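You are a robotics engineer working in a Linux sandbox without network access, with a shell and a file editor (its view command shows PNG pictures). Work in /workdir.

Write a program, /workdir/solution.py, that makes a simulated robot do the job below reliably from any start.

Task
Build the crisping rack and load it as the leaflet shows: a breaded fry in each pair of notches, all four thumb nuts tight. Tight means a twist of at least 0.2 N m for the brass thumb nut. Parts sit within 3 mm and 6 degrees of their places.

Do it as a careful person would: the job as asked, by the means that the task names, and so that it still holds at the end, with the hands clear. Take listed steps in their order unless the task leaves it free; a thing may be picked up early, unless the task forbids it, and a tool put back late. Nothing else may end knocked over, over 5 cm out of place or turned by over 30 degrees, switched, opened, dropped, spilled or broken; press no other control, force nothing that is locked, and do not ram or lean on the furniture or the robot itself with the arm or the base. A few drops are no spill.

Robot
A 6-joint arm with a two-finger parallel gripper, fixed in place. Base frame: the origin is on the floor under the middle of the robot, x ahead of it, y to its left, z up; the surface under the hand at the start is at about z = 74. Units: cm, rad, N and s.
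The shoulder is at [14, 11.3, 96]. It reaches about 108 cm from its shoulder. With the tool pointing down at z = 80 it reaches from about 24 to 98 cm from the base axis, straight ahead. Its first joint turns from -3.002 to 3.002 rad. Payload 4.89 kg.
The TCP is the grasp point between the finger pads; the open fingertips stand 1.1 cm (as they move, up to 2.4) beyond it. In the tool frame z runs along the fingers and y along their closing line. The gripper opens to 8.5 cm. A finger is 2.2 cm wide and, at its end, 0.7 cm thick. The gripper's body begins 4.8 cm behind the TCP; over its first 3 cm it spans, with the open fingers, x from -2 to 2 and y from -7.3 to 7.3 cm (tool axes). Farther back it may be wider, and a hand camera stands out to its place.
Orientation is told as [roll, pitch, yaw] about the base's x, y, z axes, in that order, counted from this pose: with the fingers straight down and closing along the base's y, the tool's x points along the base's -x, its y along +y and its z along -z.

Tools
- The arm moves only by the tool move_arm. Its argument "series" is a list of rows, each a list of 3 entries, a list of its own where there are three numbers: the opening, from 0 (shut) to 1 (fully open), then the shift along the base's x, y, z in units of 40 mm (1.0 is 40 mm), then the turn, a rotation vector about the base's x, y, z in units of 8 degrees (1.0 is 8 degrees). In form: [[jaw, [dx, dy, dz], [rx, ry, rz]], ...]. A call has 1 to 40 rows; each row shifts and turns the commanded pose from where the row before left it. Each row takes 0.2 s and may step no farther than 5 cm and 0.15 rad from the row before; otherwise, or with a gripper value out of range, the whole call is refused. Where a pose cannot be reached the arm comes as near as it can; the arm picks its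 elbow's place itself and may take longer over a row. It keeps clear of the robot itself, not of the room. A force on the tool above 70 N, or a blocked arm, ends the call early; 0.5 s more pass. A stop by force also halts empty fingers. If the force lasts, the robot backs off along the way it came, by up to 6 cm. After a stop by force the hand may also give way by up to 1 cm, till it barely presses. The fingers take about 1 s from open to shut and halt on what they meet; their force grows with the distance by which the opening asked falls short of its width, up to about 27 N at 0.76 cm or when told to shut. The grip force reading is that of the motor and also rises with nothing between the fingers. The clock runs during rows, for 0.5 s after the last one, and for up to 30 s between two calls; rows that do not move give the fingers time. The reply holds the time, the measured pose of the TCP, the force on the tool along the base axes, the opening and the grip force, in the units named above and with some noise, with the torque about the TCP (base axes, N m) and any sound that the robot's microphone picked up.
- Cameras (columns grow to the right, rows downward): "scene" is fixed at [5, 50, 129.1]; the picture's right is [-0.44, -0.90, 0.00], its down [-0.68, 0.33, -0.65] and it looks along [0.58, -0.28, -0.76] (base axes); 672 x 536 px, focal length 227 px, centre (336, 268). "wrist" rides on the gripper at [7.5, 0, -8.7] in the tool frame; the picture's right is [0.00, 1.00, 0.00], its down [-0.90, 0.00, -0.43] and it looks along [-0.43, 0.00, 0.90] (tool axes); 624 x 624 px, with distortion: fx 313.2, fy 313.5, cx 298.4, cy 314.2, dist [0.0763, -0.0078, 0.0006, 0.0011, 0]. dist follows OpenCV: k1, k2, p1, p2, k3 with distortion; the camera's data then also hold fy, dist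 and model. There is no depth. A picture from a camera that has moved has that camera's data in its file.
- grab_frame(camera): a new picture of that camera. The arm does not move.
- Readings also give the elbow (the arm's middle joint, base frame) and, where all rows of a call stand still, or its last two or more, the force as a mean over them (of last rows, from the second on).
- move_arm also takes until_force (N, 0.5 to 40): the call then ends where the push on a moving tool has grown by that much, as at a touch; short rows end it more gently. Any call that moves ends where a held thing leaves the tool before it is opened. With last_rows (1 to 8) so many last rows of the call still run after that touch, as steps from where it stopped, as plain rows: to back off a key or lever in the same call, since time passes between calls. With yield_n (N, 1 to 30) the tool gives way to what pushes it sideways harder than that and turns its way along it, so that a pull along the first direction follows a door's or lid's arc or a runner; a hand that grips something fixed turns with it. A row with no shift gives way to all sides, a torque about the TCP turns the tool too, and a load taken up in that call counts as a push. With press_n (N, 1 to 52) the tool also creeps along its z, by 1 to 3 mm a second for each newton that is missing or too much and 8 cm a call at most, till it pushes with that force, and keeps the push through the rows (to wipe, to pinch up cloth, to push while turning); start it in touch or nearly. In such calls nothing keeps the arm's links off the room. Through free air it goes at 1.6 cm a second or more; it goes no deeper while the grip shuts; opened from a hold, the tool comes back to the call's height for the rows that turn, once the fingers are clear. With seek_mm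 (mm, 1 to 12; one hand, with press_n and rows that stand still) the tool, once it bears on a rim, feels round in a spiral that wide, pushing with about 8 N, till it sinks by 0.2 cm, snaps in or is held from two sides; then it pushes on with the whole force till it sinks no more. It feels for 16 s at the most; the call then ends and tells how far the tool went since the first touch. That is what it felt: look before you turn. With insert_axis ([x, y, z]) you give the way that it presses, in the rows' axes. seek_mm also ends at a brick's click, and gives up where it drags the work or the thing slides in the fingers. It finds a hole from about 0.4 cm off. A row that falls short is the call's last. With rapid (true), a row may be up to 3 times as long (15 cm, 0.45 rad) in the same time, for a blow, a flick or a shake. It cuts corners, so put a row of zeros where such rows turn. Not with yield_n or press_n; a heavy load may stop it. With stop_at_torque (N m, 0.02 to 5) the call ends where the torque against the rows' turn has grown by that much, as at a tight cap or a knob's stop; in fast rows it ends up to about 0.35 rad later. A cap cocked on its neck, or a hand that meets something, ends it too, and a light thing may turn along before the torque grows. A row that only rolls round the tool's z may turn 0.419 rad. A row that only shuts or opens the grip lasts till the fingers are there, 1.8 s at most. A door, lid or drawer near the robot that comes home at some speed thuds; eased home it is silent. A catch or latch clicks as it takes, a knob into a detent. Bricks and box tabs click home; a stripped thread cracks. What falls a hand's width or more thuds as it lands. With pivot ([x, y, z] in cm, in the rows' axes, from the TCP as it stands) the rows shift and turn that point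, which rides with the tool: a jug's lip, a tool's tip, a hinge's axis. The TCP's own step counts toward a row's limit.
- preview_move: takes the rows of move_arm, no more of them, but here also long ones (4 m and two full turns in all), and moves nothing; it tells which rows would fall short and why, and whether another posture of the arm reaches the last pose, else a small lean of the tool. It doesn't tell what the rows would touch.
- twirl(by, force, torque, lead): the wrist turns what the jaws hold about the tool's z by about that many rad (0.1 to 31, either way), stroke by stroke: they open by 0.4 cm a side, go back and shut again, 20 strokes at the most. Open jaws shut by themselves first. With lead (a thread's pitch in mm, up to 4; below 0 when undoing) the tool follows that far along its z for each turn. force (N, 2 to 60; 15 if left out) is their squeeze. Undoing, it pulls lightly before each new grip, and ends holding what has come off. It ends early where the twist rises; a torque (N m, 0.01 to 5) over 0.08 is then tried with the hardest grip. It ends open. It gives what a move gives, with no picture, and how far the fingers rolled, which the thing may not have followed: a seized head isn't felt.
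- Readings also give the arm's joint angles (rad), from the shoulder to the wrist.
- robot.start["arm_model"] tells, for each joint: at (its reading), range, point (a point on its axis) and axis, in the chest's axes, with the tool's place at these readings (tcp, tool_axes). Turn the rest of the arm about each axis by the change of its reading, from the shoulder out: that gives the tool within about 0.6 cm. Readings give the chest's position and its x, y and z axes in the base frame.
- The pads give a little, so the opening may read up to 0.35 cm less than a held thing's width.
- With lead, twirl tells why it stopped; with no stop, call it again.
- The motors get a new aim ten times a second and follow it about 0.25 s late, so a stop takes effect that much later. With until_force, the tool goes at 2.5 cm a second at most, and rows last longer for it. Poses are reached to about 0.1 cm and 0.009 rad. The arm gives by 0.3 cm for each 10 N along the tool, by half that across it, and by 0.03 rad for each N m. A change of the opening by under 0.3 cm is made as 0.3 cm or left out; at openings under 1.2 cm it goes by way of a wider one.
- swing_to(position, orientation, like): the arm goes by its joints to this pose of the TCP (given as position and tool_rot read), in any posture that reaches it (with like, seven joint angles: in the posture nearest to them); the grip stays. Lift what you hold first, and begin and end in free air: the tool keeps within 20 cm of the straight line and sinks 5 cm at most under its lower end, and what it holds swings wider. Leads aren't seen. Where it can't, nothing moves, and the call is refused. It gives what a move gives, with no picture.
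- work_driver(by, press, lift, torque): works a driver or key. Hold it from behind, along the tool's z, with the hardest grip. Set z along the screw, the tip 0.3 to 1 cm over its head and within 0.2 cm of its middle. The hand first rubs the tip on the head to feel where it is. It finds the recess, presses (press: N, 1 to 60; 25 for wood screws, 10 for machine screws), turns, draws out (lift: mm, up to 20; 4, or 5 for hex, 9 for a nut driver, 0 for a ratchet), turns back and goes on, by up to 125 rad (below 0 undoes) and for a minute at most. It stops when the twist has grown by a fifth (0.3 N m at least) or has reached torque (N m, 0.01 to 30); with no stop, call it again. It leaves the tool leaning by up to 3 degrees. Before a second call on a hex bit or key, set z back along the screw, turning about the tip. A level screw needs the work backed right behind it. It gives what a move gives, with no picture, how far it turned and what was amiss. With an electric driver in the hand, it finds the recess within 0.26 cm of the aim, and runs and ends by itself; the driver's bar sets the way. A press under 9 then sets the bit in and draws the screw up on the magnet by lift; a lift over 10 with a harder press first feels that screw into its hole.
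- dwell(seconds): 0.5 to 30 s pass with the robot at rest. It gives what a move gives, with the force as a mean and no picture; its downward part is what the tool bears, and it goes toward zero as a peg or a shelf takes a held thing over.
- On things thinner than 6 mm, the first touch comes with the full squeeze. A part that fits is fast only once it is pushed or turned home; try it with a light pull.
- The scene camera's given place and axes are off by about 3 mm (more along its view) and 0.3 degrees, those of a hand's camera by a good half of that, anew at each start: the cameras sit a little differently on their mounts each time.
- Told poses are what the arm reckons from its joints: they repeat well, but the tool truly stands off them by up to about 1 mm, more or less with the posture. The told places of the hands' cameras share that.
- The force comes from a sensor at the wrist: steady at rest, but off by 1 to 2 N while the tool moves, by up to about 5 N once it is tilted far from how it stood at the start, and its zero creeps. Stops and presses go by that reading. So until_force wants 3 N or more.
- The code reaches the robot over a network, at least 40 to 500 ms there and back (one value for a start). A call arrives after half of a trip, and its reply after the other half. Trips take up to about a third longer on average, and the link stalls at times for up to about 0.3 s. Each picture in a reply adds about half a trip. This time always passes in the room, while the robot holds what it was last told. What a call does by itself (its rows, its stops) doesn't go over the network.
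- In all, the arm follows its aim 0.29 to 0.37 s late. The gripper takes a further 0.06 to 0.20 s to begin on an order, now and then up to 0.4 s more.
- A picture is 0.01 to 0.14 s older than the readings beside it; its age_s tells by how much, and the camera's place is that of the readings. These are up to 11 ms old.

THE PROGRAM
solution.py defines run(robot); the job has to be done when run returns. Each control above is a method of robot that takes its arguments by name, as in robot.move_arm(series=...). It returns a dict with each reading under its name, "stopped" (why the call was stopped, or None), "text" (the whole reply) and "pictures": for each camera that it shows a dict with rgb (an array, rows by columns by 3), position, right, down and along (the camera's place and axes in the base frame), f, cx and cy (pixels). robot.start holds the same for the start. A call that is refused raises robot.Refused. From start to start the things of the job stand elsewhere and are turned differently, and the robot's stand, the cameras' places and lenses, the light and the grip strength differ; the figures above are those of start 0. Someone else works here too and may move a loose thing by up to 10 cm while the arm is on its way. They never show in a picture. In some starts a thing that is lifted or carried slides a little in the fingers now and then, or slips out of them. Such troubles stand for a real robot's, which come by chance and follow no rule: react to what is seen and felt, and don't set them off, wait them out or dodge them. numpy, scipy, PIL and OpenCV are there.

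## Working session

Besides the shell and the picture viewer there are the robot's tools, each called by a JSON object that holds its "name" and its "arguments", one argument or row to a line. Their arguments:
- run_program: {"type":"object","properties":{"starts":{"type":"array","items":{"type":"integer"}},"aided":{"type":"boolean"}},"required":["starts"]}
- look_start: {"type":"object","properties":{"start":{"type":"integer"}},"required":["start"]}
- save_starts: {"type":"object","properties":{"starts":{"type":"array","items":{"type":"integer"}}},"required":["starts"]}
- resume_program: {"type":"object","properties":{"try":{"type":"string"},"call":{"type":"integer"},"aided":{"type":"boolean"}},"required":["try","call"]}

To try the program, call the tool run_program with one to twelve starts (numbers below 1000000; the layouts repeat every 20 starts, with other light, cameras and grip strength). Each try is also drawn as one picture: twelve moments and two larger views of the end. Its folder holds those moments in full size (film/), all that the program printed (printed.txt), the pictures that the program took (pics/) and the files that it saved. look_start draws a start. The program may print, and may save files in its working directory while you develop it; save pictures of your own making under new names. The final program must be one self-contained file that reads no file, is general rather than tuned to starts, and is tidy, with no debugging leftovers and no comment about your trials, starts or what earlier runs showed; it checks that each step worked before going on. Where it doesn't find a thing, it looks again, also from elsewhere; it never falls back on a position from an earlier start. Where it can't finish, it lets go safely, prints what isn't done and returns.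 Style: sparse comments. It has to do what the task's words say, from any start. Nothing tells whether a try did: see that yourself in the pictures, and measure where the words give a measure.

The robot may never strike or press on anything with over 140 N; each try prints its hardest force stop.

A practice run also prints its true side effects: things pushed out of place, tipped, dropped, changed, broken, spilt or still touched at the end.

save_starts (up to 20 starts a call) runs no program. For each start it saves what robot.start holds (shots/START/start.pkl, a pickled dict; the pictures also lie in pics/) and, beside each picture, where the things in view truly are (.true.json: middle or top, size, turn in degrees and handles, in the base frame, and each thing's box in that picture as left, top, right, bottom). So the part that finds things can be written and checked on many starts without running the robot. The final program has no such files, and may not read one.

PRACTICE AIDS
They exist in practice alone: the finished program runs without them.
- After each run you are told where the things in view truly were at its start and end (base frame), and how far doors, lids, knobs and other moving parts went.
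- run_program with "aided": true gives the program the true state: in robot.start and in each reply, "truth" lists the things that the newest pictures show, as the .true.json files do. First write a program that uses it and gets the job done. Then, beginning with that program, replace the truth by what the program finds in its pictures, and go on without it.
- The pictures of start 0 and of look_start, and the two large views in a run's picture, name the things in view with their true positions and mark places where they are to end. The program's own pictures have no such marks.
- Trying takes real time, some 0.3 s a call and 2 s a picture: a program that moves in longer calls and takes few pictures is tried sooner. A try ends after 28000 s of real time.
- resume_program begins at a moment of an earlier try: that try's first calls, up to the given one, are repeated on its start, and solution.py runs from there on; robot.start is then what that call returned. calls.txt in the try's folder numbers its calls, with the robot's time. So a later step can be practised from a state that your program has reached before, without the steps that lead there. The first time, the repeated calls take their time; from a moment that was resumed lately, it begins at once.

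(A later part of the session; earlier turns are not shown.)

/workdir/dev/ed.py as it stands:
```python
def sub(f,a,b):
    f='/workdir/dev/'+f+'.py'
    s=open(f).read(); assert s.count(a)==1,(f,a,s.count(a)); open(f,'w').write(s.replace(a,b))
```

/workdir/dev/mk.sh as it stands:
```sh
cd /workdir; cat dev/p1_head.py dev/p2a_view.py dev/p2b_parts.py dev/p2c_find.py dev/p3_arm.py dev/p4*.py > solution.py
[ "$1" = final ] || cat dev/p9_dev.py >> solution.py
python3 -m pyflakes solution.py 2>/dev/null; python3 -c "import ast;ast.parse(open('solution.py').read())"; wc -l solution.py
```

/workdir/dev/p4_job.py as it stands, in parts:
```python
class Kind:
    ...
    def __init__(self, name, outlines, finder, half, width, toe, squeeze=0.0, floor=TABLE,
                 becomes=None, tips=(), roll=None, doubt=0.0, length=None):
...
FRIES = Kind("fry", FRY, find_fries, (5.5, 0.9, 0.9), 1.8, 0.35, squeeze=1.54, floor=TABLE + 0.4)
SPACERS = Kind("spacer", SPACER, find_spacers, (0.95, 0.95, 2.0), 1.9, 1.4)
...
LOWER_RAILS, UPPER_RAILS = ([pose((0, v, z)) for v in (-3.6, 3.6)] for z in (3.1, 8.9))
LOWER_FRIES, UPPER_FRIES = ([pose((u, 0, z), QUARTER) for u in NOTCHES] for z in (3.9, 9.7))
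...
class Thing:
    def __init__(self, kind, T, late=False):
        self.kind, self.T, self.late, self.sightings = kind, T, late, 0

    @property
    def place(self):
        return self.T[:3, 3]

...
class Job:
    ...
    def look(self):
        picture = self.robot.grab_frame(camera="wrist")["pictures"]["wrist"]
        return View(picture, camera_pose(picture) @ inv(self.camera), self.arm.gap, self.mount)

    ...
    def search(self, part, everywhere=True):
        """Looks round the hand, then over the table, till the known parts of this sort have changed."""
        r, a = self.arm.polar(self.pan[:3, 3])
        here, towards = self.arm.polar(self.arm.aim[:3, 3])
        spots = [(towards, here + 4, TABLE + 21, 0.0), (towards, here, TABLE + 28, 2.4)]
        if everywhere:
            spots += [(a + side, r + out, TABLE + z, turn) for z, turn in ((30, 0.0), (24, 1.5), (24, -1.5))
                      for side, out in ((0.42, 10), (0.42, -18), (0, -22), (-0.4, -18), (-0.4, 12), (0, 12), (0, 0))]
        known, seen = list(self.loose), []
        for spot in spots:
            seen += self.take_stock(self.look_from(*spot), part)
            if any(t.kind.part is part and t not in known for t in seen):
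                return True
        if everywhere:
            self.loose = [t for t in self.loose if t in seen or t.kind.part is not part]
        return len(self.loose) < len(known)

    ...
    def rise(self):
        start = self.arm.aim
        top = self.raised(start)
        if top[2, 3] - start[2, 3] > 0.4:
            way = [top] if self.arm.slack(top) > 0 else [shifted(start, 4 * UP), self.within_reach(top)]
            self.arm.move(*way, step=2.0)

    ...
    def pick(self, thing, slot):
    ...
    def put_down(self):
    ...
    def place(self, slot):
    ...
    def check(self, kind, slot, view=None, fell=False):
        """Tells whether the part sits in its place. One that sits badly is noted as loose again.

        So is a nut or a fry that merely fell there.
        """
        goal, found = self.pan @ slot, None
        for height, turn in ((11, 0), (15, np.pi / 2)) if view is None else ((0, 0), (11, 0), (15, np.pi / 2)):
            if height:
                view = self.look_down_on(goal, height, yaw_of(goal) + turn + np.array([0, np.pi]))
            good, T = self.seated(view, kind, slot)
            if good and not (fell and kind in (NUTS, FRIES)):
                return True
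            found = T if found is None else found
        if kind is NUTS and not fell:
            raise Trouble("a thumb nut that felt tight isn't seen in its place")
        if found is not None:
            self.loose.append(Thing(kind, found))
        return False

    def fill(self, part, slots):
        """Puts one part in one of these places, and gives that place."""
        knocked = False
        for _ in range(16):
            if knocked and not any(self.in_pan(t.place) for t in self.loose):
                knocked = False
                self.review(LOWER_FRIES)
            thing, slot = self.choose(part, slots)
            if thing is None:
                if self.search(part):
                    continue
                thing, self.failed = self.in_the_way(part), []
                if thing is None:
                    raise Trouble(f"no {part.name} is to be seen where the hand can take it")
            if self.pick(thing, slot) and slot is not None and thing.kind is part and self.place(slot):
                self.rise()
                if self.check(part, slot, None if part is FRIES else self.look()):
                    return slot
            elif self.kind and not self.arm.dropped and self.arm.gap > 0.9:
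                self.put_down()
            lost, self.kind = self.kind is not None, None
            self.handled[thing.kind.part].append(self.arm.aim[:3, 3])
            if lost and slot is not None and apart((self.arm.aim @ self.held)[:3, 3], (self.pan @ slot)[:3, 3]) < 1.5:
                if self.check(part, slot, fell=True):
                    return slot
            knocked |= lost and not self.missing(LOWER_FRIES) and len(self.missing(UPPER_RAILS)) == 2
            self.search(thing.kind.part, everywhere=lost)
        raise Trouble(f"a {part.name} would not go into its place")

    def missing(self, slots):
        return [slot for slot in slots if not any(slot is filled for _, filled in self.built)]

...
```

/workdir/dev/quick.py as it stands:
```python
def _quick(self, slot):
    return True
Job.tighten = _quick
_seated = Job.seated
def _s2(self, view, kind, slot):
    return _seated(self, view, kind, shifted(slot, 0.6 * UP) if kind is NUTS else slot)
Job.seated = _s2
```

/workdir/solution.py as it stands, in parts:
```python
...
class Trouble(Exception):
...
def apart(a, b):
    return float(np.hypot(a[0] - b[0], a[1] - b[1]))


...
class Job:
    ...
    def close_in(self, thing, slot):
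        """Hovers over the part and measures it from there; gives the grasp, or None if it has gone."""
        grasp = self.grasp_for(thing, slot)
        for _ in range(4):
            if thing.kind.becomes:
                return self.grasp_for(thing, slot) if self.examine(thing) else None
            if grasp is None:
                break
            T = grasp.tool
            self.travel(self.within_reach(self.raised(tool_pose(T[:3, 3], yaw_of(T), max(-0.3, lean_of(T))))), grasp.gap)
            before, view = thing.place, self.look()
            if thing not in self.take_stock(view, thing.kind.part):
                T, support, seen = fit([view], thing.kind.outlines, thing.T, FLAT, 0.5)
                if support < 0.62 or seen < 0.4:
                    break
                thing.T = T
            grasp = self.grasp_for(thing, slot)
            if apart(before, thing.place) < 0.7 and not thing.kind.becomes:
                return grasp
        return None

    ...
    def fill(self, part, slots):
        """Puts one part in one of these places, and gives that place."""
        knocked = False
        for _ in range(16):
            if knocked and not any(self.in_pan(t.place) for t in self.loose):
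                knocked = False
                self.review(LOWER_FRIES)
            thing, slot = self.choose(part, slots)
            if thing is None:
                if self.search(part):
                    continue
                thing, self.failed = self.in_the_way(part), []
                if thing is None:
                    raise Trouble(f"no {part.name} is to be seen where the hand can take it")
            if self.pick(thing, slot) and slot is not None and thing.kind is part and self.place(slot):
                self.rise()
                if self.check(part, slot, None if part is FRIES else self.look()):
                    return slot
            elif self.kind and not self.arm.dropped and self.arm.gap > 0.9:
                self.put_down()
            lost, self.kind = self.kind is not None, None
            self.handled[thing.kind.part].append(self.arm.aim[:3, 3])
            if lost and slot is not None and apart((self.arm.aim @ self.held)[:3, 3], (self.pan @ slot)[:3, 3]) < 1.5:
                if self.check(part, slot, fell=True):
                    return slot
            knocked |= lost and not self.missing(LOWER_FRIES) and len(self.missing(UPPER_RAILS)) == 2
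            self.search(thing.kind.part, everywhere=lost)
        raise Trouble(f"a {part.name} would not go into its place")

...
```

```bash
cd /workdir; cat > /tmp/e.py <<'EOF'
exec(open('/workdir/dev/ed.py').read())
s=open('/workdir/dev/p4_job.py').read()
a=s.index("            if self.pick(thing, slot) and slot is not None")
b=s.index('        raise Trouble(f"a {part.name} would not go')
s=s[:a]+'''            carried = self.pick(thing, slot) and slot is not None and thing.kind is part
            if carried and self.place(slot):
                self.rise()
                if self.check(part, slot, None if part is FRIES else self.look()):
                    return slot
                continue
            over = carried and apart((self.arm.aim @ self.held)[:3, 3], (self.pan @ slot)[:3, 3]) < part.half[0]
            if self.kind and not self.arm.dropped and self.arm.gap > 0.9:
                self.put_down()
            lost, self.kind = self.kind is not None, None
            self.handled[thing.kind.part].append(self.arm.aim[:3, 3])
            if over and (lost or part is FRIES) and self.check(part, slot, fell=True):
                return slot
            knocked |= lost and not self.missing(LOWER_FRIES) and len(self.missing(UPPER_RAILS)) == 2
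            self.search(thing.kind.part, everywhere=lost and not any(t.on_rack for t in self.loose))
'''+s[b:]
open('/workdir/dev/p4_job.py','w').write(s)
sub('p4_job','''        self.kind, self.T, self.late, self.sightings = kind, T, late, 0
''','''        self.kind, self.T, self.late, self.on_rack, self.sightings = kind, T, late, on_rack, 0
''')
sub('p4_job','def __init__(self, kind, T, late=False):','def __init__(self, kind, T, late=False, on_rack=False):')
sub('p4_job','self.loose.append(Thing(kind, found))','self.loose.append(Thing(kind, found, on_rack=True))')
sub('p4_job','if t in seen or t.kind.part is not part]','if t in seen or t.on_rack or t.kind.part is not part]')
EOF
python3 /tmp/e.py; sh dev/mk.sh; cat dev/quick.py dev/exp11.py >> solution.py; grep -n -A32 "def fill" dev/p4_job.py
```

```text
1627 solution.py
665:    def fill(self, part, slots):
666-        """Puts one part in one of these places, and gives that place."""
667-        knocked = False
668-        for _ in range(16):
669-            if knocked and not any(self.in_pan(t.place) for t in self.loose):
670-                knocked = False
671-                self.review(LOWER_FRIES)
672-            thing, slot = self.choose(part, slots)
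673-            if thing is None:
674-                if self.search(part):
675-                    continue
676-                thing, self.failed = self.in_the_way(part), []
677-                if thing is None:
678-                    raise Trouble(f"no {part.name} is to be seen where the hand can take it")
679-            carried = self.pick(thing, slot) and slot is not None and thing.kind is part
680-            if carried and self.place(slot):
681-                self.rise()
682-                if self.check(part, slot, None if part is FRIES else self.look()):
683-                    return slot
684-                continue
685-            over = carried and apart((self.arm.aim @ self.held)[:3, 3], (self.pan @ slot)[:3, 3]) < part.half[0]
686-            if self.kind and not self.arm.dropped and self.arm.gap > 0.9:
687-                self.put_down()
688-            lost, self.kind = self.kind is not None, None
689-            self.handled[thing.kind.part].append(self.arm.aim[:3, 3])
690-            if over and (lost or part is FRIES) and self.check(part, slot, fell=True):
691-                return slot
692-            knocked |= lost and not self.missing(LOWER_FRIES) and len(self.missing(UPPER_RAILS)) == 2
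693-            self.search(thing.kind.part, everywhere=lost and not any(t.on_rack for t in self.loose))
694-        raise Trouble(f"a {part.name} would not go into its place")
695-
696-    def missing(self, slots):
697-        return [slot for slot in slots if not any(slot is filled for _, filled in self.built)]
```

```bash
cd /workdir; cat > /tmp/e.py <<'EOF'
exec(open('/workdir/dev/ed.py').read())
sub('p4_job','''            carried = self.pick(thing, slot) and slot is not None and thing.kind is part
            if carried and self.place(slot):
''','''            if self.pick(thing, slot) and slot is not None and thing.kind is part and self.place(slot):
''')
sub('p4_job','''                continue
            over = carried and apart((self.arm.aim @ self.held)[:3, 3], (self.pan @ slot)[:3, 3]) < part.half[0]
''','''            over = self.kind is part and slot is not None and self.is_over(slot)
''')
sub('p4_job','''    def fill(self, part, slots):
''','''    def is_over(self, slot):
        return apart((self.arm.aim @ self.held)[:3, 3], (self.pan @ slot)[:3, 3]) < self.kind.half[0]

    def fill(self, part, slots):
''')
EOF
python3 /tmp/e.py; sh dev/mk.sh; cat dev/quick.py dev/exp11.py >> solution.py
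```

```text
1628 solution.py
```

{"name": "run_program", "arguments": {
  "starts": [14,16,18,19],
  "aided": true
}}

```text
start 14: the program ran to its end; ended at 811 s after 442 calls; force stops 0; side effects: none; picture: runs/037_start14/film.png
truly, at the start (base frame, cm): drip pan middle [70.6, 33.6, 79.6], turned -51.0 degrees; notched rail middle [39.2, 31.7, 74.9], turned 148.0 degrees; rack spacer middle [51.8, 75.2, 76.0], turned 96.0 degrees; notched rail middle [36.9, 45.1, 74.9], turned -40.0 degrees; rack spacer middle [62.0, 70.5, 76.0], turned -74.0 degrees; notched rail middle [39.8, 49.1, 74.9], turned -46.0 degrees; rack spacer middle [52.1, 63.8, 76.0], turned 175.0 degrees; notched rail middle [46.3, 54.3, 74.9], turned -45.0 degrees; rack spacer middle [57.4, 26.9, 76.0], turned 49.0 degrees; breaded fry middle [76.9, 7.2, 75.3], turned -40.0 degrees; breaded fry middle [80.7, 3.7, 75.3], turned -44.0 degrees; breaded fry middle [84.6, 0.2, 75.3], turned -41.0 degrees; breaded fry middle [88.4, -3.3, 75.3], turned -45.0 degrees; breaded fry middle [85.9, 17.1, 75.3], turned -43.0 degrees; breaded fry middle [89.8, 13.6, 75.3], turned -39.0 degrees; breaded fry middle [93.6, 10.1, 75.3], turned -44.0 degrees
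truly, at the end (base frame, cm): drip pan middle [70.5, 33.6, 79.6], turned -51.0 degrees; notched rail middle [73.3, 35.8, 77.1], turned 129.0 degrees; rack spacer middle [74.9, 22.4, 80.0], turned 94.0 degrees; notched rail middle [67.7, 31.3, 82.9], turned -51.0 degrees; rack spacer middle [80.5, 26.9, 80.0], turned -77.0 degrees; notched rail middle [73.3, 35.9, 82.9], turned -51.0 degrees; rack spacer middle [66.1, 44.7, 80.0], turned 169.0 degrees; notched rail middle [67.8, 31.3, 77.1], turned -51.0 degrees; rack spacer middle [60.5, 40.3, 80.0], turned 60.0 degrees; breaded fry middle [71.9, 31.9, 77.9], turned -51.0 degrees; breaded fry middle [74.7, 28.5, 83.7], turned -51.0 degrees; breaded fry middle [71.7, 31.7, 83.7], turned -51.0 degrees; breaded fry middle [69.2, 35.3, 83.7], turned -51.0 degrees; breaded fry middle [74.6, 28.4, 77.9], turned -51.0 degrees; breaded fry middle [69.1, 35.3, 77.9], turned -51.0 degrees; breaded fry middle [66.4, 38.7, 77.9], turned -51.0 degrees
The rack is built, tightened and loaded.

start 16: the program ran to its end; ended at 1314 s after 580 calls; force stops 0; side effects: none; picture: runs/037_start16/film.png
truly, at the start (base frame, cm): drip pan middle [65.9, 23.7, 79.6], turned -44.0 degrees; notched rail middle [29.2, 29.4, 74.9], turned -43.0 degrees; rack spacer middle [57.6, 57.8, 76.0], turned 37.0 degrees; notched rail middle [34.1, 36.2, 74.9], turned 147.0 degrees; rack spacer middle [60.0, 60.9, 76.0], turned -127.0 degrees; notched rail middle [41.6, 41.9, 74.9], turned -43.0 degrees; rack spacer middle [52.8, 56.3, 76.0], turned -109.0 degrees; notched rail middle [47.2, 48.6, 74.9], turned -40.0 degrees; rack spacer middle [67.0, 41.7, 76.0], turned 95.0 degrees; breaded fry middle [78.3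, 0.7, 75.3], turned -46.0 degrees; breaded fry middle [81.8, -3.2, 75.3], turned -50.0 degrees; breaded fry middle [85.3, -7.1, 75.3], turned -47.0 degrees; breaded fry middle [88.7, -10.9, 75.3], turned -51.0 degrees; breaded fry middle [88.3, 9.6, 75.3], turned -49.0 degrees; breaded fry middle [91.8, 5.7, 75.3], turned -45.0 degrees; breaded fry middle [95.2, 1.9, 75.3], turned -50.0 degrees
truly, at the end (base frame, cm): drip pan middle [65.9, 23.7, 79.6], turned -44.0 degrees; notched rail middle [29.2, 29.4, 74.9], turned -43.0 degrees; rack spacer middle [57.6, 57.8, 76.0], turned 37.0 degrees; notched rail middle [34.1, 36.2, 74.9], turned 147.0 degrees; rack spacer middle [60.0, 60.9, 76.0], turned -127.0 degrees; notched rail middle [38.4, 46.2, 74.9], turned -29.0 degrees; rack spacer middle [52.8, 56.3, 76.0], turned -109.0 degrees; notched rail middle [68.4, 26.4, 77.1], turned -44.0 degrees; rack spacer middle [67.0, 41.7, 76.0], turned 95.0 degrees; brass thumb nut middle [45.6, 23.1, 74.8], turned -138.0 degrees; brass thumb nut middle [60.8, 48.5, 74.8], turned 165.0 degrees
Stopped: a rail would not go into its place
Not done: 2 of the lower rails, 4 of the lower fries, 4 of the spacers, 2 of the upper rails, 4 of the thumb nuts, 4 of the upper fries

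start 18: the program ran to its end; ended at 715 s after 369 calls; force stops 0; side effects: none; picture: runs/037_start18/film.png
truly, at the start (base frame, cm): drip pan middle [59.4, 24.0, 79.6], turned -45.0 degrees; notched rail middle [21.4, 30.9, 74.9], turned -39.0 degrees; rack spacer middle [43.6, 40.3, 76.0], turned 24.0 degrees; notched rail middle [27.8, 38.1, 74.9], turned -53.0 degrees; rack spacer middle [35.5, 17.0, 76.0], turned 55.0 degrees; notched rail middle [35.2, 41.7, 74.9], turned -48.0 degrees; rack spacer middle [67.0, 36.7, 76.0], turned -162.0 degrees; notched rail middle [50.4, 51.3, 74.9], turned 136.0 degrees; rack spacer middle [42.1, 45.0, 76.0], turned 131.0 degrees; breaded fry middle [73.1, -2.1, 75.3], turned -35.0 degrees; breaded fry middle [77.3, -5.2, 75.3], turned -39.0 degrees; breaded fry middle [81.5, -8.3, 75.3], turned -36.0 degrees; breaded fry middle [85.6, -11.4, 75.3], turned -40.0 degrees; breaded fry middle [81.1, 8.6, 75.3], turned -38.0 degrees; breaded fry middle [85.3, 5.5, 75.3], turned -34.0 degrees; breaded fry middle [89.5, 2.4, 75.3], turned -39.0 degrees
truly, at the end (base frame, cm): drip pan middle [59.3, 24.0, 79.6], turned -45.0 degrees; notched rail middle [56.9, 21.5, 82.9], turned -45.0 degrees; rack spacer middle [48.7, 29.6, 80.0], turned 15.0 degrees; notched rail middle [61.8, 26.6, 82.9], turned 135.0 degrees; rack spacer middle [64.9, 13.3, 80.0], turned 100.0 degrees; notched rail middle [56.8, 21.5, 77.1], turned -45.0 degrees; rack spacer middle [53.8, 34.8, 80.0], turned -132.0 degrees; notched rail middle [61.9, 26.5, 77.1], turned 135.0 degrees; rack spacer middle [70.0, 18.4, 80.0], turned 124.0 degrees; breaded fry middle [60.8, 22.4, 77.9], turned -45.0 degrees; breaded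 fry middle [63.9, 19.3, 83.7], turned -45.0 degrees; breaded fry middle [57.7, 25.6, 83.7], turned -45.0 degrees; breaded fry middle [54.6, 28.7, 83.7], turned -45.0 degrees; breaded fry middle [63.9, 19.4, 77.9], turned -45.0 degrees; breaded fry middle [57.8, 25.6, 77.9], turned -45.0 degrees; breaded fry middle [54.7, 28.7, 77.9], turned -45.0 degrees
The rack is built, tightened and loaded.

start 19: the program ran to its end; ended at 755 s after 413 calls; force stops 0; side effects: none; picture: runs/037_start19/film.png
truly, at the start (base frame, cm): drip pan middle [58.1, -23.6, 79.6], turned -87.0 degrees; notched rail middle [41.9, 3.0, 74.9], turned -88.0 degrees; rack spacer middle [77.4, 18.3, 76.0], turned 41.0 degrees; notched rail middle [47.0, 5.5, 74.9], turned -91.0 degrees; rack spacer middle [66.2, -4.6, 76.0], turned -162.0 degrees; notched rail middle [51.8, 8.3, 74.9], turned 87.0 degrees; rack spacer middle [81.7, 4.9, 76.0], turned 34.0 degrees; notched rail middle [61.7, 7.1, 74.9], turned -89.0 degrees; rack spacer middle [37.0, 8.6, 76.0], turned -75.0 degrees; breaded fry middle [52.6, -50.8, 75.3], turned -93.0 degrees; breaded fry middle [52.1, -56.0, 75.3], turned -97.0 degrees; breaded fry middle [51.6, -61.1, 75.3], turned -94.0 degrees; breaded fry middle [51.2, -66.3, 75.3], turned -98.0 degrees; breaded fry middle [65.9, -52.0, 75.3], turned -96.0 degrees; breaded fry middle [65.5, -57.2, 75.3], turned -92.0 degrees; breaded fry middle [65.0, -62.3, 75.3], turned -97.0 degrees
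truly, at the end (base frame, cm): drip pan middle [58.0, -23.6, 79.6], turned -87.0 degrees; notched rail middle [54.4, -23.8, 77.1], turned -87.0 degrees; rack spacer middle [62.3, -34.8, 80.0], turned 38.0 degrees; notched rail middle [54.4, -23.8, 82.9], turned -87.0 degrees; rack spacer middle [61.0, -11.9, 80.0], turned -123.0 degrees; notched rail middle [61.6, -23.4, 82.9], turned 93.0 degrees; rack spacer middle [55.1, -35.2, 80.0], turned 116.0 degrees; notched rail middle [61.6, -23.4, 77.1], turned -87.0 degrees; rack spacer middle [53.8, -12.3, 80.0], turned -60.0 degrees; breaded fry middle [58.2, -25.8, 77.9], turned -87.0 degrees; breaded fry middle [57.9, -21.3, 77.9], turned -87.0 degrees; breaded fry middle [58.4, -30.2, 83.7], turned -87.0 degrees; breaded fry middle [58.1, -25.8, 83.7], turned -87.0 degrees; breaded fry middle [58.5, -30.2, 77.9], turned -87.0 degrees; breaded fry middle [57.6, -17.0, 83.7], turned -87.0 degrees; breaded fry middle [57.6, -16.9, 77.9], turned -87.0 degrees
The rack is built, tightened and loaded.
```

```bash
cd /workdir; grep -A140 "DROP rail" runs/037_start16/log.txt | grep -E "DROP|seated|< check|> pick|< pick|TRUE|< fill|close_in|< thread|< search|choose|see_held|= lower" | cut -c1-190 | head -40
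```

```text
  DROP rail [0. 0. 0.]
  TRUE notched rail [68.4, 26.3, 82.2] -44.0 4
  = seated view rail <0.00 -3.60 3.10|0.000 0.000 0.000> -> (False <68.44 26.34 81.77|0.000 0.000 2.376>) sup 0.60 seen 0.73
  = seated view rail <0.00 -3.60 3.10|0.000 0.000 0.000> -> (False None) sup 0.25 seen 1.00
 < check {'fell': True} -> False 
 < search {'everywhere': False} -> False 
 = choose rail (<0.00 -3.60 3.10|0.000 0.000 0.000> <0.00 3.60 3.10|0.000 0.000 0.000>) -> (rail<68.44 26.34 81.77|0.000 0.000 2.376> <0.00 -3.60 3.10|0.000 0.000 0.000>) 
 > pick rail<68.44 26.34 81.77|0.000 0.000 2.376> <0.00 -3.60 3.10|0.000 0.000 0.000>
  = close_in rail<68.44 26.34 81.77|0.000 0.000 2.376> <0.00 -3.60 3.10|0.000 0.000 0.000> -> None 
 < pick -> False 
 < search {'everywhere': False} -> False 
 = choose rail (<0.00 -3.60 3.10|0.000 0.000 0.000> <0.00 3.60 3.10|0.000 0.000 0.000>) -> (rail<41.61 41.93 74.90|0.000 0.000 2.391> <0.00 -3.60 3.10|0.000 0.000 0.000>) 
 > pick rail<41.61 41.93 74.90|0.000 0.000 2.391> <0.00 -3.60 3.10|0.000 0.000 0.000>
  = close_in rail<41.57 41.95 74.90|0.000 0.000 2.392> <0.00 -3.60 3.10|0.000 0.000 0.000> -> grasp(-1.88 <41.57 41.95 76.72|0.000 0.000 -0.750> 2.9 rail) 
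  = lower <41.57 41.95 76.72|0.000 0.000 -0.750> 4.00 -> 0.00 
 < pick -> True 
   = see_held view -> True sup 0.87 seen 0.84 held <-0.05 -0.02 1.64|0.000 0.002 -3.139> at <68.39 26.31 87.20|-0.002 -0.001 2.368>
   = lower <68.40 26.38 78.24|-0.000 0.002 -0.763> 8.00 -> 7.26 
   = lower <68.39 26.38 78.24|-0.000 0.002 -0.763> 14.00 -> 2.26 
  < thread_on -> False 
   TRUE notched rail [68.4, 26.4, 77.1] -44.0 0
   = see_held view -> True sup 0.83 seen 0.84 held <-0.05 -0.03 1.61|0.000 0.005 -3.137> at <68.40 26.34 87.44|-0.000 -0.000 2.371>
   = lower <68.40 26.38 78.21|-0.000 0.005 -0.761> 8.00 -> 2.31 
   = lower <68.40 26.38 78.21|-0.000 0.005 -0.761> 14.00 -> 2.29 
  < thread_on -> False 
   = see_held view -> True sup 0.82 seen 0.84 held <-0.05 -0.03 1.58|0.000 0.009 -3.137> at <68.40 26.36 87.40|-0.000 0.004 2.371>
   = lower <68.43 26.40 78.18|-0.000 0.009 -0.760> 8.00 -> 2.33 
   = lower <68.43 26.40 78.18|-0.000 0.009 -0.760> 14.00 -> 2.30 
  < thread_on -> False 
   = see_held view -> True sup 0.79 seen 0.84 held <-0.04 -0.02 1.53|0.000 0.013 -3.137> at <68.41 26.36 87.45|-0.000 0.008 2.379>
   = lower <68.44 26.37 78.13|-0.000 0.013 -0.760> 8.00 -> 2.33 
   = lower <68.44 26.37 78.13|-0.000 0.013 -0.760> 14.00 -> 2.33 
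  < thread_on -> False 
  = lower <41.77 46.23 76.13|-0.000 0.013 -0.257> 3.50 -> 0.36 
  TRUE notched rail [41.8, 46.2, 74.9] -15.0 0
 < search {'everywhere': False} -> True 
 = choose rail (<0.00 -3.60 3.10|0.000 0.000 0.000> <0.00 3.60 3.10|0.000 0.000 0.000>) -> (rail<41.78 46.26 74.90|0.000 0.000 2.884> <0.00 -3.60 3.10|0.000 0.000 0.000>) 
 > pick rail<41.78 46.26 74.90|0.000 0.000 2.884> <0.00 -3.60 3.10|0.000 0.000 0.000>
  = close_in rail<41.80 46.24 74.90|0.000 0.000 2.883> <0.00 -3.60 3.10|0.000 0.000 0.000> -> grasp(-2.03 <41.80 46.24 76.72|0.000 0.000 -0.259> 2.9 rail) 
  = lower <41.80 46.24 76.72|0.000 0.000 -0.259> 4.00 -> 0.00 
```

```bash
cd /workdir; cat > /tmp/e.py <<'EOF'
exec(open('/workdir/dev/ed.py').read())
sub('p4_job','if over and (lost or part is FRIES) and self.check','if over and (lost or part is not SPACERS) and self.check')
EOF
python3 /tmp/e.py; grep -n -B3 -A12 "DROP" runs/037_start1[489]/log.txt | grep -E "DROP|seated" | cut -c1-200 | head -60; for s in 14 18 19; do python3 dev/digest.py 037_start$s | tail -25; done
```

```text
runs/037_start14/log.txt:116:  DROP rail [0. 0. 0.]
runs/037_start14/log.txt-123-  = seated view rail <0.00 3.60 3.10|0.000 0.000 0.000> -> (True <67.86 31.27 77.03|0.000 0.000 2.248>) sup 0.89 seen 0.75
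runs/037_start14/log.txt:189:  DROP fry [ 0.4 -0.   0. ]
runs/037_start14/log.txt-197-  = seated view fry <-2.20 0.00 3.90|0.000 0.000 1.571> -> (False <72.21 32.04 77.90|0.000 0.000 -2.456>) sup 0.90 seen 1.00
runs/037_start14/log.txt-201-  = seated view fry <-2.20 0.00 3.90|0.000 0.000 1.571> -> (False <72.27 32.09 77.90|0.000 0.000 -2.456>) sup 1.00 seen 1.00
runs/037_start14/log.txt:451:  DROP spacer [ 0. -0.  0.]
runs/037_start14/log.txt-458-  = seated view spacer <11.50 3.60 6.00|0.000 0.000 0.000> -> (True <60.48 40.29 80.26|0.000 0.000 2.248>) sup 0.70 seen 1.00
runs/037_start14/log.txt:559:  DROP spacer [-0. -0.  0.]
runs/037_start14/log.txt-566-  = seated view spacer <-11.50 3.60 6.00|0.000 0.000 0.000> -> (False <74.93 22.34 80.69|0.000 0.000 2.248>) sup 0.63 seen 1.00
runs/037_start14/log.txt-570-  = seated view spacer <-11.50 3.60 6.00|0.000 0.000 0.000> -> (True <74.97 22.36 80.11|0.000 0.000 2.248>) sup 0.73 seen 1.00
runs/037_start14/log.txt:633:  DROP rail [-0.  0.  0.]
runs/037_start14/log.txt-640-  = seated view rail <0.00 3.60 8.90|0.000 0.000 0.000> -> (True <67.78 31.29 82.81|0.000 0.000 2.247>) sup 0.89 seen 0.75
runs/037_start14/log.txt:770:  DROP thumb nut [ 0. -0.  0.]
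runs/037_start14/log.txt-776-  = seated view thumb nut <-11.50 -3.60 11.18|0.000 0.000 0.000> -> (True <80.59 26.89 85.44|0.000 0.000 2.248>) sup 0.89 seen 1.00
runs/037_start14/log.txt-780-  = seated view thumb nut <-11.50 -3.60 11.18|0.000 0.000 0.000> -> (True <80.55 26.83 85.46|0.000 0.000 2.248>) sup 0.86 seen 1.00
runs/037_start14/log.txt:896:  DROP fry [-0.19 -0.35  0.  ]
runs/037_start14/log.txt-903-  = seated view fry <-2.20 0.00 9.70|0.000 0.000 1.571> -> (False <71.65 31.57 83.70|0.000 0.000 -2.435>) sup 1.00 seen 1.00
runs/037_start14/log.txt-907-  = seated view fry <-2.20 0.00 9.70|0.000 0.000 1.571> -> (False <71.70 31.58 83.70|0.000 0.000 -2.433>) sup 0.95 seen 1.00
runs/037_start18/log.txt:116:  DROP rail [0. 0. 0.]
runs/037_start18/log.txt-123-  = seated view rail <0.00 3.60 3.10|0.000 0.000 0.000> -> (True <56.80 21.57 77.01|0.000 0.000 2.356>) sup 0.84 seen 0.75
runs/037_start18/log.txt:263:  DROP fry [ 0.4  -0.05  0.  ]
runs/037_start18/log.txt-271-  = seated view fry <6.60 0.00 3.90|0.000 0.000 1.571> -> (False <54.87 28.82 77.90|0.000 0.000 -2.354>) sup 1.00 seen 1.00
runs/037_start18/log.txt-275-  = seated view fry <6.60 0.00 3.90|0.000 0.000 1.571> -> (False <54.92 28.87 77.90|0.000 0.000 -2.351>) sup 1.00 seen 1.00
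runs/037_start18/log.txt:382:  DROP spacer [0. 0. 0.]
runs/037_start18/log.txt-389-  = seated view spacer <11.50 3.60 6.00|0.000 0.000 0.000> -> (True <48.71 29.64 80.20|0.000 0.000 2.355>) sup 0.64 seen 1.00
runs/037_start18/log.txt:454:  DROP spacer [ 0. -0.  0.]
runs/037_start18/log.txt-461-  = seated view spacer <-11.50 -3.60 6.00|0.000 0.000 0.000> -> (False <70.04 18.46 80.63|0.000 0.000 2.356>) sup 0.62 seen 1.00
runs/037_start18/log.txt-465-  = seated view spacer <-11.50 -3.60 6.00|0.000 0.000 0.000> -> (True <70.07 18.40 80.11|0.000 0.000 2.357>) sup 0.70 seen 1.00
runs/037_start18/log.txt:493:  DROP rail [ 0. -0.  0.]
runs/037_start18/log.txt-500-  = seated view rail <0.00 -3.60 8.90|0.000 0.000 0.000> -> (True <61.96 26.56 82.84|0.000 0.000 2.356>) sup 0.88 seen 0.77
runs/037_start18/log.txt:598:  DROP thumb nut [-0. -0.  0.]
runs/037_start18/log.txt-604-  = seated view thumb nut <-11.50 3.60 11.18|0.000 0.000 0.000> -> (True <64.98 13.38 85.30|0.000 0.000 2.358>) sup 0.89 seen 1.00
runs/037_start18/log.txt-608-  = seated view thumb nut <-11.50 3.60 11.18|0.000 0.000 0.000> -> (True <64.90 13.35 85.04|0.000 0.000 2.357>) sup 0.97 seen 1.00
runs/037_start18/log.txt:828:  DROP fry [-0.26 -0.3   0.  ]
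runs/037_start18/log.txt-835-  = seated view fry <2.20 0.00 9.70|0.000 0.000 1.571> -> (False <57.37 25.24 83.70|0.000 0.000 -2.353>) sup 0.99 seen 1.00
runs/037_start18/log.txt-839-  = seated view fry <2.20 0.00 9.70|0.000 0.000 1.571> -> (False <57.44 25.28 83.70|0.000 0.000 -2.352>) sup 1.00 seen 1.00
runs/037_start19/log.txt:116:  DROP rail [ 0. -0.  0.]
runs/037_start19/log.txt-123-  = seated view rail <0.00 3.60 3.10|0.000 0.000 0.000> -> (True <54.50 -23.88 77.05|0.000 0.000 1.627>) sup 0.85 seen 0.75
runs/037_start19/log.txt:226:  DROP fry [ 0.34 -0.21  0.  ]
runs/037_start19/log.txt-234-  = seated view fry <2.20 0.00 3.90|0.000 0.000 1.571> -> (False <58.42 -21.41 77.90|0.000 0.000 -3.092>) sup 0.75 seen 1.00
runs/037_start19/log.txt-238-  = seated view fry <2.20 0.00 3.90|0.000 0.000 1.571> -> (False <58.46 -21.45 77.90|0.000 0.000 -3.091>) sup 1.00 seen 1.00
runs/037_start19/log.txt:454:  DROP spacer [-0.  0.  0.]
runs/037_start19/log.txt-461-  = seated view spacer <11.50 -3.60 6.00|0.000 0.000 0.000> -> (True <61.11 -11.97 80.18|0.000 0.000 1.627>) sup 0.50 seen 1.00
runs/037_start19/log.txt:526:  DROP spacer [0. 0. 0.]
runs/037_start19/log.txt-533-  = seated view spacer <-11.50 -3.60 6.00|0.000 0.000 0.000> -> (False <62.42 -34.91 80.63|0.000 0.000 1.627>) sup 0.61 seen 1.00
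runs/037_start19/log.txt-537-  = seated view spacer <-11.50 -3.60 6.00|0.000 0.000 0.000> -> (True <62.42 -34.92 80.22|0.000 0.000 1.627>) sup 0.72 seen 1.00
runs/037_start19/log.txt:601:  DROP rail [ 0. -0.  0.]
runs/037_start19/log.txt-608-  = seated view rail <0.00 -3.60 8.90|0.000 0.000 0.000> -> (True <61.72 -23.42 82.87|0.000 0.000 1.627>) sup 0.88 seen 0.75
runs/037_start19/log.txt:671:  DROP thumb nut [-0. -0.  0.]
runs/037_start19/log.txt-677-  = seated view thumb nut <11.50 3.60 11.18|0.000 0.000 0.000> -> (True <53.93 -12.37 85.27|0.000 0.000 1.627>) sup 0.92 seen 1.00
runs/037_start19/log.txt-681-  = seated view thumb nut <11.50 3.60 11.18|0.000 0.000 0.000> -> (True <53.89 -12.35 85.03|0.000 0.000 1.628>) sup 1.00 seen 1.00
runs/037_start19/log.txt:891:  DROP fry [ 0.4  -0.04  0.  ]
runs/037_start19/log.txt-898-  = seated view fry <-2.20 0.00 9.70|0.000 0.000 1.571> -> (False <58.55 -25.90 83.70|0.000 0.000 -3.075>) sup 1.00 seen 1.00
runs/037_start19/log.txt-902-  = seated view fry <-2.20 0.00 9.70|0.000 0.000 1.571> -> (False <58.56 -25.90 83.70|0.000 0.000 -3.073>) sup 0.89 seen 1.00
   #124 fry seated False fry <72.30 32.03 77.90|0.000 0.000 -2.456> 1.00
   #126 fry seated False fry <72.34 32.03 77.90|0.000 0.000 -2.455> 1.00
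   #126 fry > search fry
   #183 spacer < place -> False
   #224 spacer < place -> False
   #226 spacer seated False spacer <74.93 22.34 80.69|0.000 0.000 2.248> 0.63
   #254 rail < place -> False
   #308 thumb < place -> False
   #312 thumb > search thumb nut
   #326 thumb < thread_on -> False
   #329 thumb held x -0.18 dz 0.25 pitch 0.025 sup 1.00
   #361 fry < place -> False
   #363 fry seated False fry <71.65 31.57 83.70|0.000 0.000 -2.435> 1.00
   #365 fry seated False fry <71.70 31.58 83.70|0.000 0.000 -2.433> 0.95
   #365 fry > search fry
   #383 fry seated False fry <71.67 31.65 83.70|0.000 0.000 -2.467> 1.00
   #407 fry held x 0.11 dz 0.13 pitch 0.150 sup 1.00
   #415 fry seated False fry <71.69 31.63 83.70|0.000 0.000 -2.468> 0.99
   #417 fry seated False fry <71.68 31.67 83.70|0.000 0.000 -2.466> 1.00
   #419 fry seated False fry <71.72 31.68 83.70|0.000 0.000 -2.466> 0.93
   #419 fry < check -> False
   #433 fry seated False fry <71.68 31.64 83.70|0.000 0.000 -2.472> 0.99
   #437 fry seated False fry <71.69 31.63 83.70|0.000 0.000 -2.473> 0.98
   #439 fry seated False fry <71.67 31.66 83.70|0.000 0.000 -2.472> 1.00
   held rail 0.81 seat rail 0.78 held fry 1.00 seat fry 0.79 held spacer 0.78 seat spacer 0.61 held thumb 0.99 seat thumb 0.86 | fry grip (4.1, 6.5) []
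== 037_start18 real 1128.7 {'grab_frame': 174.3, 'move_arm': 894.7} 54.2
   mount <0.07 0.11 -0.11|0.003 -0.000 0.001> pan <59.38 24.01  leaflet <68.19 44.29 74.00|0.000 0.000 -0.705> | found ffffffffrrrrsssstttt
   #45 rail < place -> False
   #102 fry < place -> False
   #105 fry seated False fry <54.87 28.82 77.90|0.000 0.000 -2.354> 1.00
   #107 fry seated False fry <54.92 28.87 77.90|0.000 0.000 -2.351> 1.00
   #107 fry > search fry
   #151 spacer < place -> False
   #179 spacer < place -> False
   #181 spacer seated False spacer <70.04 18.46 80.63|0.000 0.000 2.356> 0.62
   #196 rail < place -> False
   #237 thumb < place -> False
   #241 thumb > search thumb nut
   #255 thumb < thread_on -> False
   #330 fry < place -> False
   #332 fry seated False fry <57.37 25.24 83.70|0.000 0.000 -2.353> 0.99
   #334 fry seated False fry <57.44 25.28 83.70|0.000 0.000 -2.352> 1.00
   #334 fry > search fry
   held rail 0.79 seat rail 0.80 held fry 1.00 seat fry 0.80 held spacer 0.83 seat spacer 0.62 held thumb 0.98 seat thumb 0.89 | fry grip (6.4, 10.0) []
   #93 fry > search fry
   #99 fry = close_in fry<58.42 -21.41 77.90|0.000 0.000 -3.092> <2.20 0.00 3.90|0.000 0.000 1.571> -
   #99 fry < pick -> False
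   #99 fry > search fry
   #114 fry < lay -> False
   #119 fry < lay -> False
   #124 fry < lay -> False
   #127 fry held x 0.02 dz -0.15 pitch 0.059 sup 1.00
   #129 fry < lay -> False
   #129 fry < place -> False
   #129 fry > put_down
   #138 fry seated False fry <58.46 -21.48 77.90|0.000 0.000 -3.109> 1.00
   #140 fry seated False fry <58.46 -21.51 77.90|0.000 0.000 -3.108> 1.00
   #140 fry > search fry
   #185 spacer < place -> False
   #213 spacer < place -> False
   #215 spacer seated False spacer <62.42 -34.91 80.63|0.000 0.000 1.627> 0.61
   #243 rail < place -> False
   #271 thumb < place -> False
   #275 thumb > search thumb nut
   #360 fry < place -> False
   #362 fry seated False fry <58.55 -25.90 83.70|0.000 0.000 -3.075> 1.00
   #364 fry seated False fry <58.56 -25.90 83.70|0.000 0.000 -3.073> 0.89
   #364 fry > search fry
   held rail 0.80 seat rail 0.81 held fry 1.00 seat fry 0.75 held spacer 0.78 seat spacer 0.50 held thumb 0.96 seat thumb 0.88 | fry grip (5.5, 9.1) []
```

```bash
cd /workdir; sed -n '896,$p' runs/037_start14/log.txt | grep -E "DROP|seated view fry <-2.20 0.00 9.7|< check|> pick|< pick|TRUE|< fill|close_in|< lay|see_held|line_up ->|> review|follow_pan" | cut -c1-220 | head -120
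```

```text
  DROP fry [-0.19 -0.35  0.  ]
  TRUE breaded fry [71.7, 31.6, 83.7] -49.0 0
  = follow_pan view -> True sup 0.95 seen 0.79 <70.51 33.49 74.00|0.000 0.000 2.245>
  = seated view fry <-2.20 0.00 9.70|0.000 0.000 1.571> -> (False <71.65 31.57 83.70|0.000 0.000 -2.435>) sup 1.00 seen 1.00
  = follow_pan view -> True sup 1.00 seen 0.63 <70.54 33.48 74.00|0.000 0.000 2.245>
  = seated view fry <-2.20 0.00 9.70|0.000 0.000 1.571> -> (False <71.70 31.58 83.70|0.000 0.000 -2.433>) sup 0.95 seen 1.00
 < check {'fell': True} -> False 
 > pick fry<71.65 31.57 83.70|0.000 0.000 -2.435> <-2.20 0.00 9.70|0.000 0.000 1.571>
  = close_in fry<71.82 31.67 83.70|0.000 0.000 -2.425> <-2.20 0.00 9.70|0.000 0.000 1.571> -> grasp(0.03 <71.82 31.67 85.57|0.000 0.000 0.716> 3.3 fry) 
 < pick -> True 
   TRUE breaded fry [69.0, 29.5, 87.3] -51.0 0
   = see_held view -> True sup 1.00 seen 0.85 held <-0.06 -0.00 1.84|0.000 0.000 3.142> at <69.12 29.56 87.36|-0.002 -0.002 -2.468>
   = follow_pan view -> True sup 0.88 seen 0.50 <70.49 33.44 74.00|0.000 0.000 2.243>
  < line_up -> <71.81 31.68 85.54|0.000 0.000 0.673> 
  < lay -> True 
  = follow_pan view -> True sup 0.94 seen 0.79 <70.50 33.49 74.00|0.000 0.000 2.245>
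  = seated view fry <-2.20 0.00 9.70|0.000 0.000 1.571> -> (False <71.67 31.65 83.70|0.000 0.000 -2.467>) sup 1.00 seen 1.00
  = follow_pan view -> True sup 1.00 seen 0.63 <70.52 33.52 74.00|0.000 0.000 2.245>
  = seated view fry <-2.20 0.00 9.70|0.000 0.000 1.571> -> (True <71.72 31.69 83.70|0.000 0.000 -2.466>) sup 0.93 seen 1.00
 < check -> True 
< fill -> <-2.20 0.00 9.70|0.000 0.000 1.571> 
 > pick fry<88.35 -3.37 75.30|0.000 0.000 0.768> <2.20 0.00 9.70|0.000 0.000 1.571>
  = close_in fry<88.31 -3.41 75.30|0.000 0.000 0.783> <2.20 0.00 9.70|0.000 0.000 1.571> -> grasp(-2.23 <88.31 -3.41 77.17|0.000 0.000 0.783> 3.3 fry) 
 < pick -> True 
   = see_held view -> True sup 1.00 seen 0.87 held <0.02 0.00 1.84|0.000 0.000 0.000> at <66.36 33.04 87.35|0.005 0.000 0.677>
   = follow_pan view -> True sup 0.89 seen 0.49 <70.49 33.45 74.00|0.000 0.000 2.246>
  < line_up -> <69.13 35.18 85.54|0.000 0.000 0.675> 
  < lay -> True 
  TRUE breaded fry [69.2, 35.3, 83.7] -51.0 0
  = follow_pan view -> True sup 0.93 seen 0.75 <70.50 33.50 74.00|0.000 0.000 2.245>
 < check -> True 
< fill -> <2.20 0.00 9.70|0.000 0.000 1.571> 
 > pick fry<97.45 6.60 75.30|0.000 0.000 0.846> <6.60 0.00 9.70|0.000 0.000 1.571>
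  = close_in fry<97.41 6.54 75.30|0.000 0.000 0.852> <6.60 0.00 9.70|0.000 0.000 1.571> -> grasp(-1.54 <97.27 6.38 77.31|0.000 -0.150 0.852> 3.3 fry) 
 < pick -> True 
   = see_held view -> True sup 1.00 seen 0.86 held <0.11 -0.00 2.00|-0.000 0.150 -0.000> at <63.61 36.46 87.41|-0.002 0.003 0.679>
   = follow_pan view -> True sup 0.97 seen 0.17 <70.51 33.43 74.00|0.000 0.000 2.241>
  < line_up -> <66.26 38.48 85.69|-0.000 -0.150 0.670> 
  < lay -> True 
  = follow_pan view -> True sup 0.94 seen 0.60 <70.51 33.45 74.00|0.000 0.000 2.246>
 < check -> True 
< fill -> <6.60 0.00 9.70|0.000 0.000 1.571> 
> review (<-6.60 0.00 9.70|0.000 0.000 1.571> <-2.20 0.00 9.70|0.000 0.000 1.571> <2.20 0.00 9.70|0.000 0.000 1.571> <6.60 0.00 9.70|0.000 0.000 1.571>)
  = follow_pan view -> True sup 0.94 seen 0.73 <70.50 33.47 74.00|0.000 0.000 2.245>
 < check -> True 
  = follow_pan view -> True sup 0.96 seen 0.71 <70.50 33.48 74.00|0.000 0.000 2.245>
 < check -> True 
  = follow_pan view -> True sup 0.96 seen 0.71 <70.50 33.47 74.00|0.000 0.000 2.245>
 < check -> True 
  = follow_pan view -> True sup 0.94 seen 0.73 <70.50 33.48 74.00|0.000 0.000 2.245>
 < check -> True 
  = follow_pan view -> True sup 0.96 seen 0.71 <70.50 33.48 74.00|0.000 0.000 2.245>
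 < check -> True 
  = follow_pan view -> True sup 0.96 seen 0.71 <70.50 33.48 74.00|0.000 0.000 2.245>
  = seated view fry <-2.20 0.00 9.70|0.000 0.000 1.571> -> (False <71.69 31.63 83.70|0.000 0.000 -2.468>) sup 0.99 seen 1.00
  = follow_pan view -> True sup 0.98 seen 0.68 <70.53 33.51 74.00|0.000 0.000 2.246>
  = seated view fry <-2.20 0.00 9.70|0.000 0.000 1.571> -> (False <71.68 31.67 83.70|0.000 0.000 -2.466>) sup 1.00 seen 1.00
  = follow_pan view -> True sup 1.00 seen 0.63 <70.53 33.50 74.00|0.000 0.000 2.245>
  = seated view fry <-2.20 0.00 9.70|0.000 0.000 1.571> -> (False <71.72 31.68 83.70|0.000 0.000 -2.466>) sup 0.93 seen 1.00
 < check -> False 
  = follow_pan view -> True sup 0.98 seen 0.70 <70.50 33.47 74.00|0.000 0.000 2.245>
 < check -> True 
  = follow_pan view -> True sup 0.95 seen 0.73 <70.50 33.48 74.00|0.000 0.000 2.245>
 < check -> True 
  > pick fry<71.69 31.63 83.70|0.000 0.000 -2.468> <-2.20 0.00 9.70|0.000 0.000 1.571>
   = close_in fry<71.80 31.77 83.70|0.000 0.000 -2.474> <-2.20 0.00 9.70|0.000 0.000 1.571> -> grasp(0.03 <71.80 31.77 85.57|0.000 0.000 0.668> 3.3 fry) 
  < pick -> True 
    = see_held view -> True sup 1.00 seen 0.85 held <-0.02 -0.00 1.76|0.000 0.000 -3.142> at <69.11 29.59 87.30|0.000 0.002 -2.472>
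    = follow_pan view -> True sup 0.88 seen 0.49 <70.47 33.48 74.00|0.000 0.000 2.244>
   < line_up -> <71.82 31.74 85.46|0.000 0.000 0.673> 
   < lay -> True 
   = follow_pan view -> True sup 0.94 seen 0.72 <70.52 33.49 74.00|0.000 0.000 2.245>
   = seated view fry <-2.20 0.00 9.70|0.000 0.000 1.571> -> (False <71.68 31.64 83.70|0.000 0.000 -2.472>) sup 0.99 seen 1.00
   = follow_pan view -> True sup 1.00 seen 0.63 <70.54 33.51 74.00|0.000 0.000 2.245>
   = seated view fry <-2.20 0.00 9.70|0.000 0.000 1.571> -> (True <71.73 31.69 83.70|0.000 0.000 -2.471>) sup 0.93 seen 1.00
  < check -> True 
 < fill -> <-2.20 0.00 9.70|0.000 0.000 1.571> 
  = follow_pan view -> True sup 0.98 seen 0.70 <70.50 33.48 74.00|0.000 0.000 2.246>
 < check -> True 
  = follow_pan view -> True sup 0.93 seen 0.74 <70.50 33.48 74.00|0.000 0.000 2.246>
 < check -> True 
  = follow_pan view -> True sup 0.93 seen 0.74 <70.50 33.48 74.00|0.000 0.000 2.245>
 < check -> True 
  = follow_pan view -> True sup 0.93 seen 0.74 <70.50 33.48 74.00|0.000 0.000 2.245>
 < check -> True 
  = follow_pan view -> True sup 0.93 seen 0.74 <70.50 33.48 74.00|0.000 0.000 2.246>
 < check -> True 
  = follow_pan view -> True sup 0.93 seen 0.74 <70.50 33.48 74.00|0.000 0.000 2.245>
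 < check -> True 
  = follow_pan view -> True sup 0.93 seen 0.74 <70.50 33.48 74.00|0.000 0.000 2.245>
 < check -> True 
  = follow_pan view -> True sup 0.93 seen 0.74 <70.50 33.48 74.00|0.000 0.000 2.245>
  = seated view fry <-2.20 0.00 9.70|0.000 0.000 1.571> -> (False <71.69 31.63 83.70|0.000 0.000 -2.473>) sup 0.98 seen 1.00
  = follow_pan view -> True sup 0.96 seen 0.68 <70.51 33.50 74.00|0.000 0.000 2.246>
  = seated view fry <-2.20 0.00 9.70|0.000 0.000 1.571> -> (False <71.67 31.66 83.70|0.000 0.000 -2.472>) sup 1.00 seen 1.00
  = follow_pan view -> True sup 1.00 seen 0.63 <70.52 33.48 74.00|0.000 0.000 2.245>
  = seated view fry <-2.20 0.00 9.70|0.000 0.000 1.571> -> (True <71.71 31.65 83.70|0.000 0.000 -2.471>) sup 0.93 seen 1.00
 < check -> True 
```

```bash
cd /workdir; cat > /tmp/e.py <<'EOF'
exec(open('/workdir/dev/ed.py').read())
sub('p4_job','''            before, view = thing.place, self.look()
''','''            if thing.on_rack:
                return grasp
            before, view = thing.place, self.look()
''')
EOF
python3 /tmp/e.py; sh dev/mk.sh; cat dev/quick.py dev/exp11.py >> solution.py
```

```text
1630 solution.py
```

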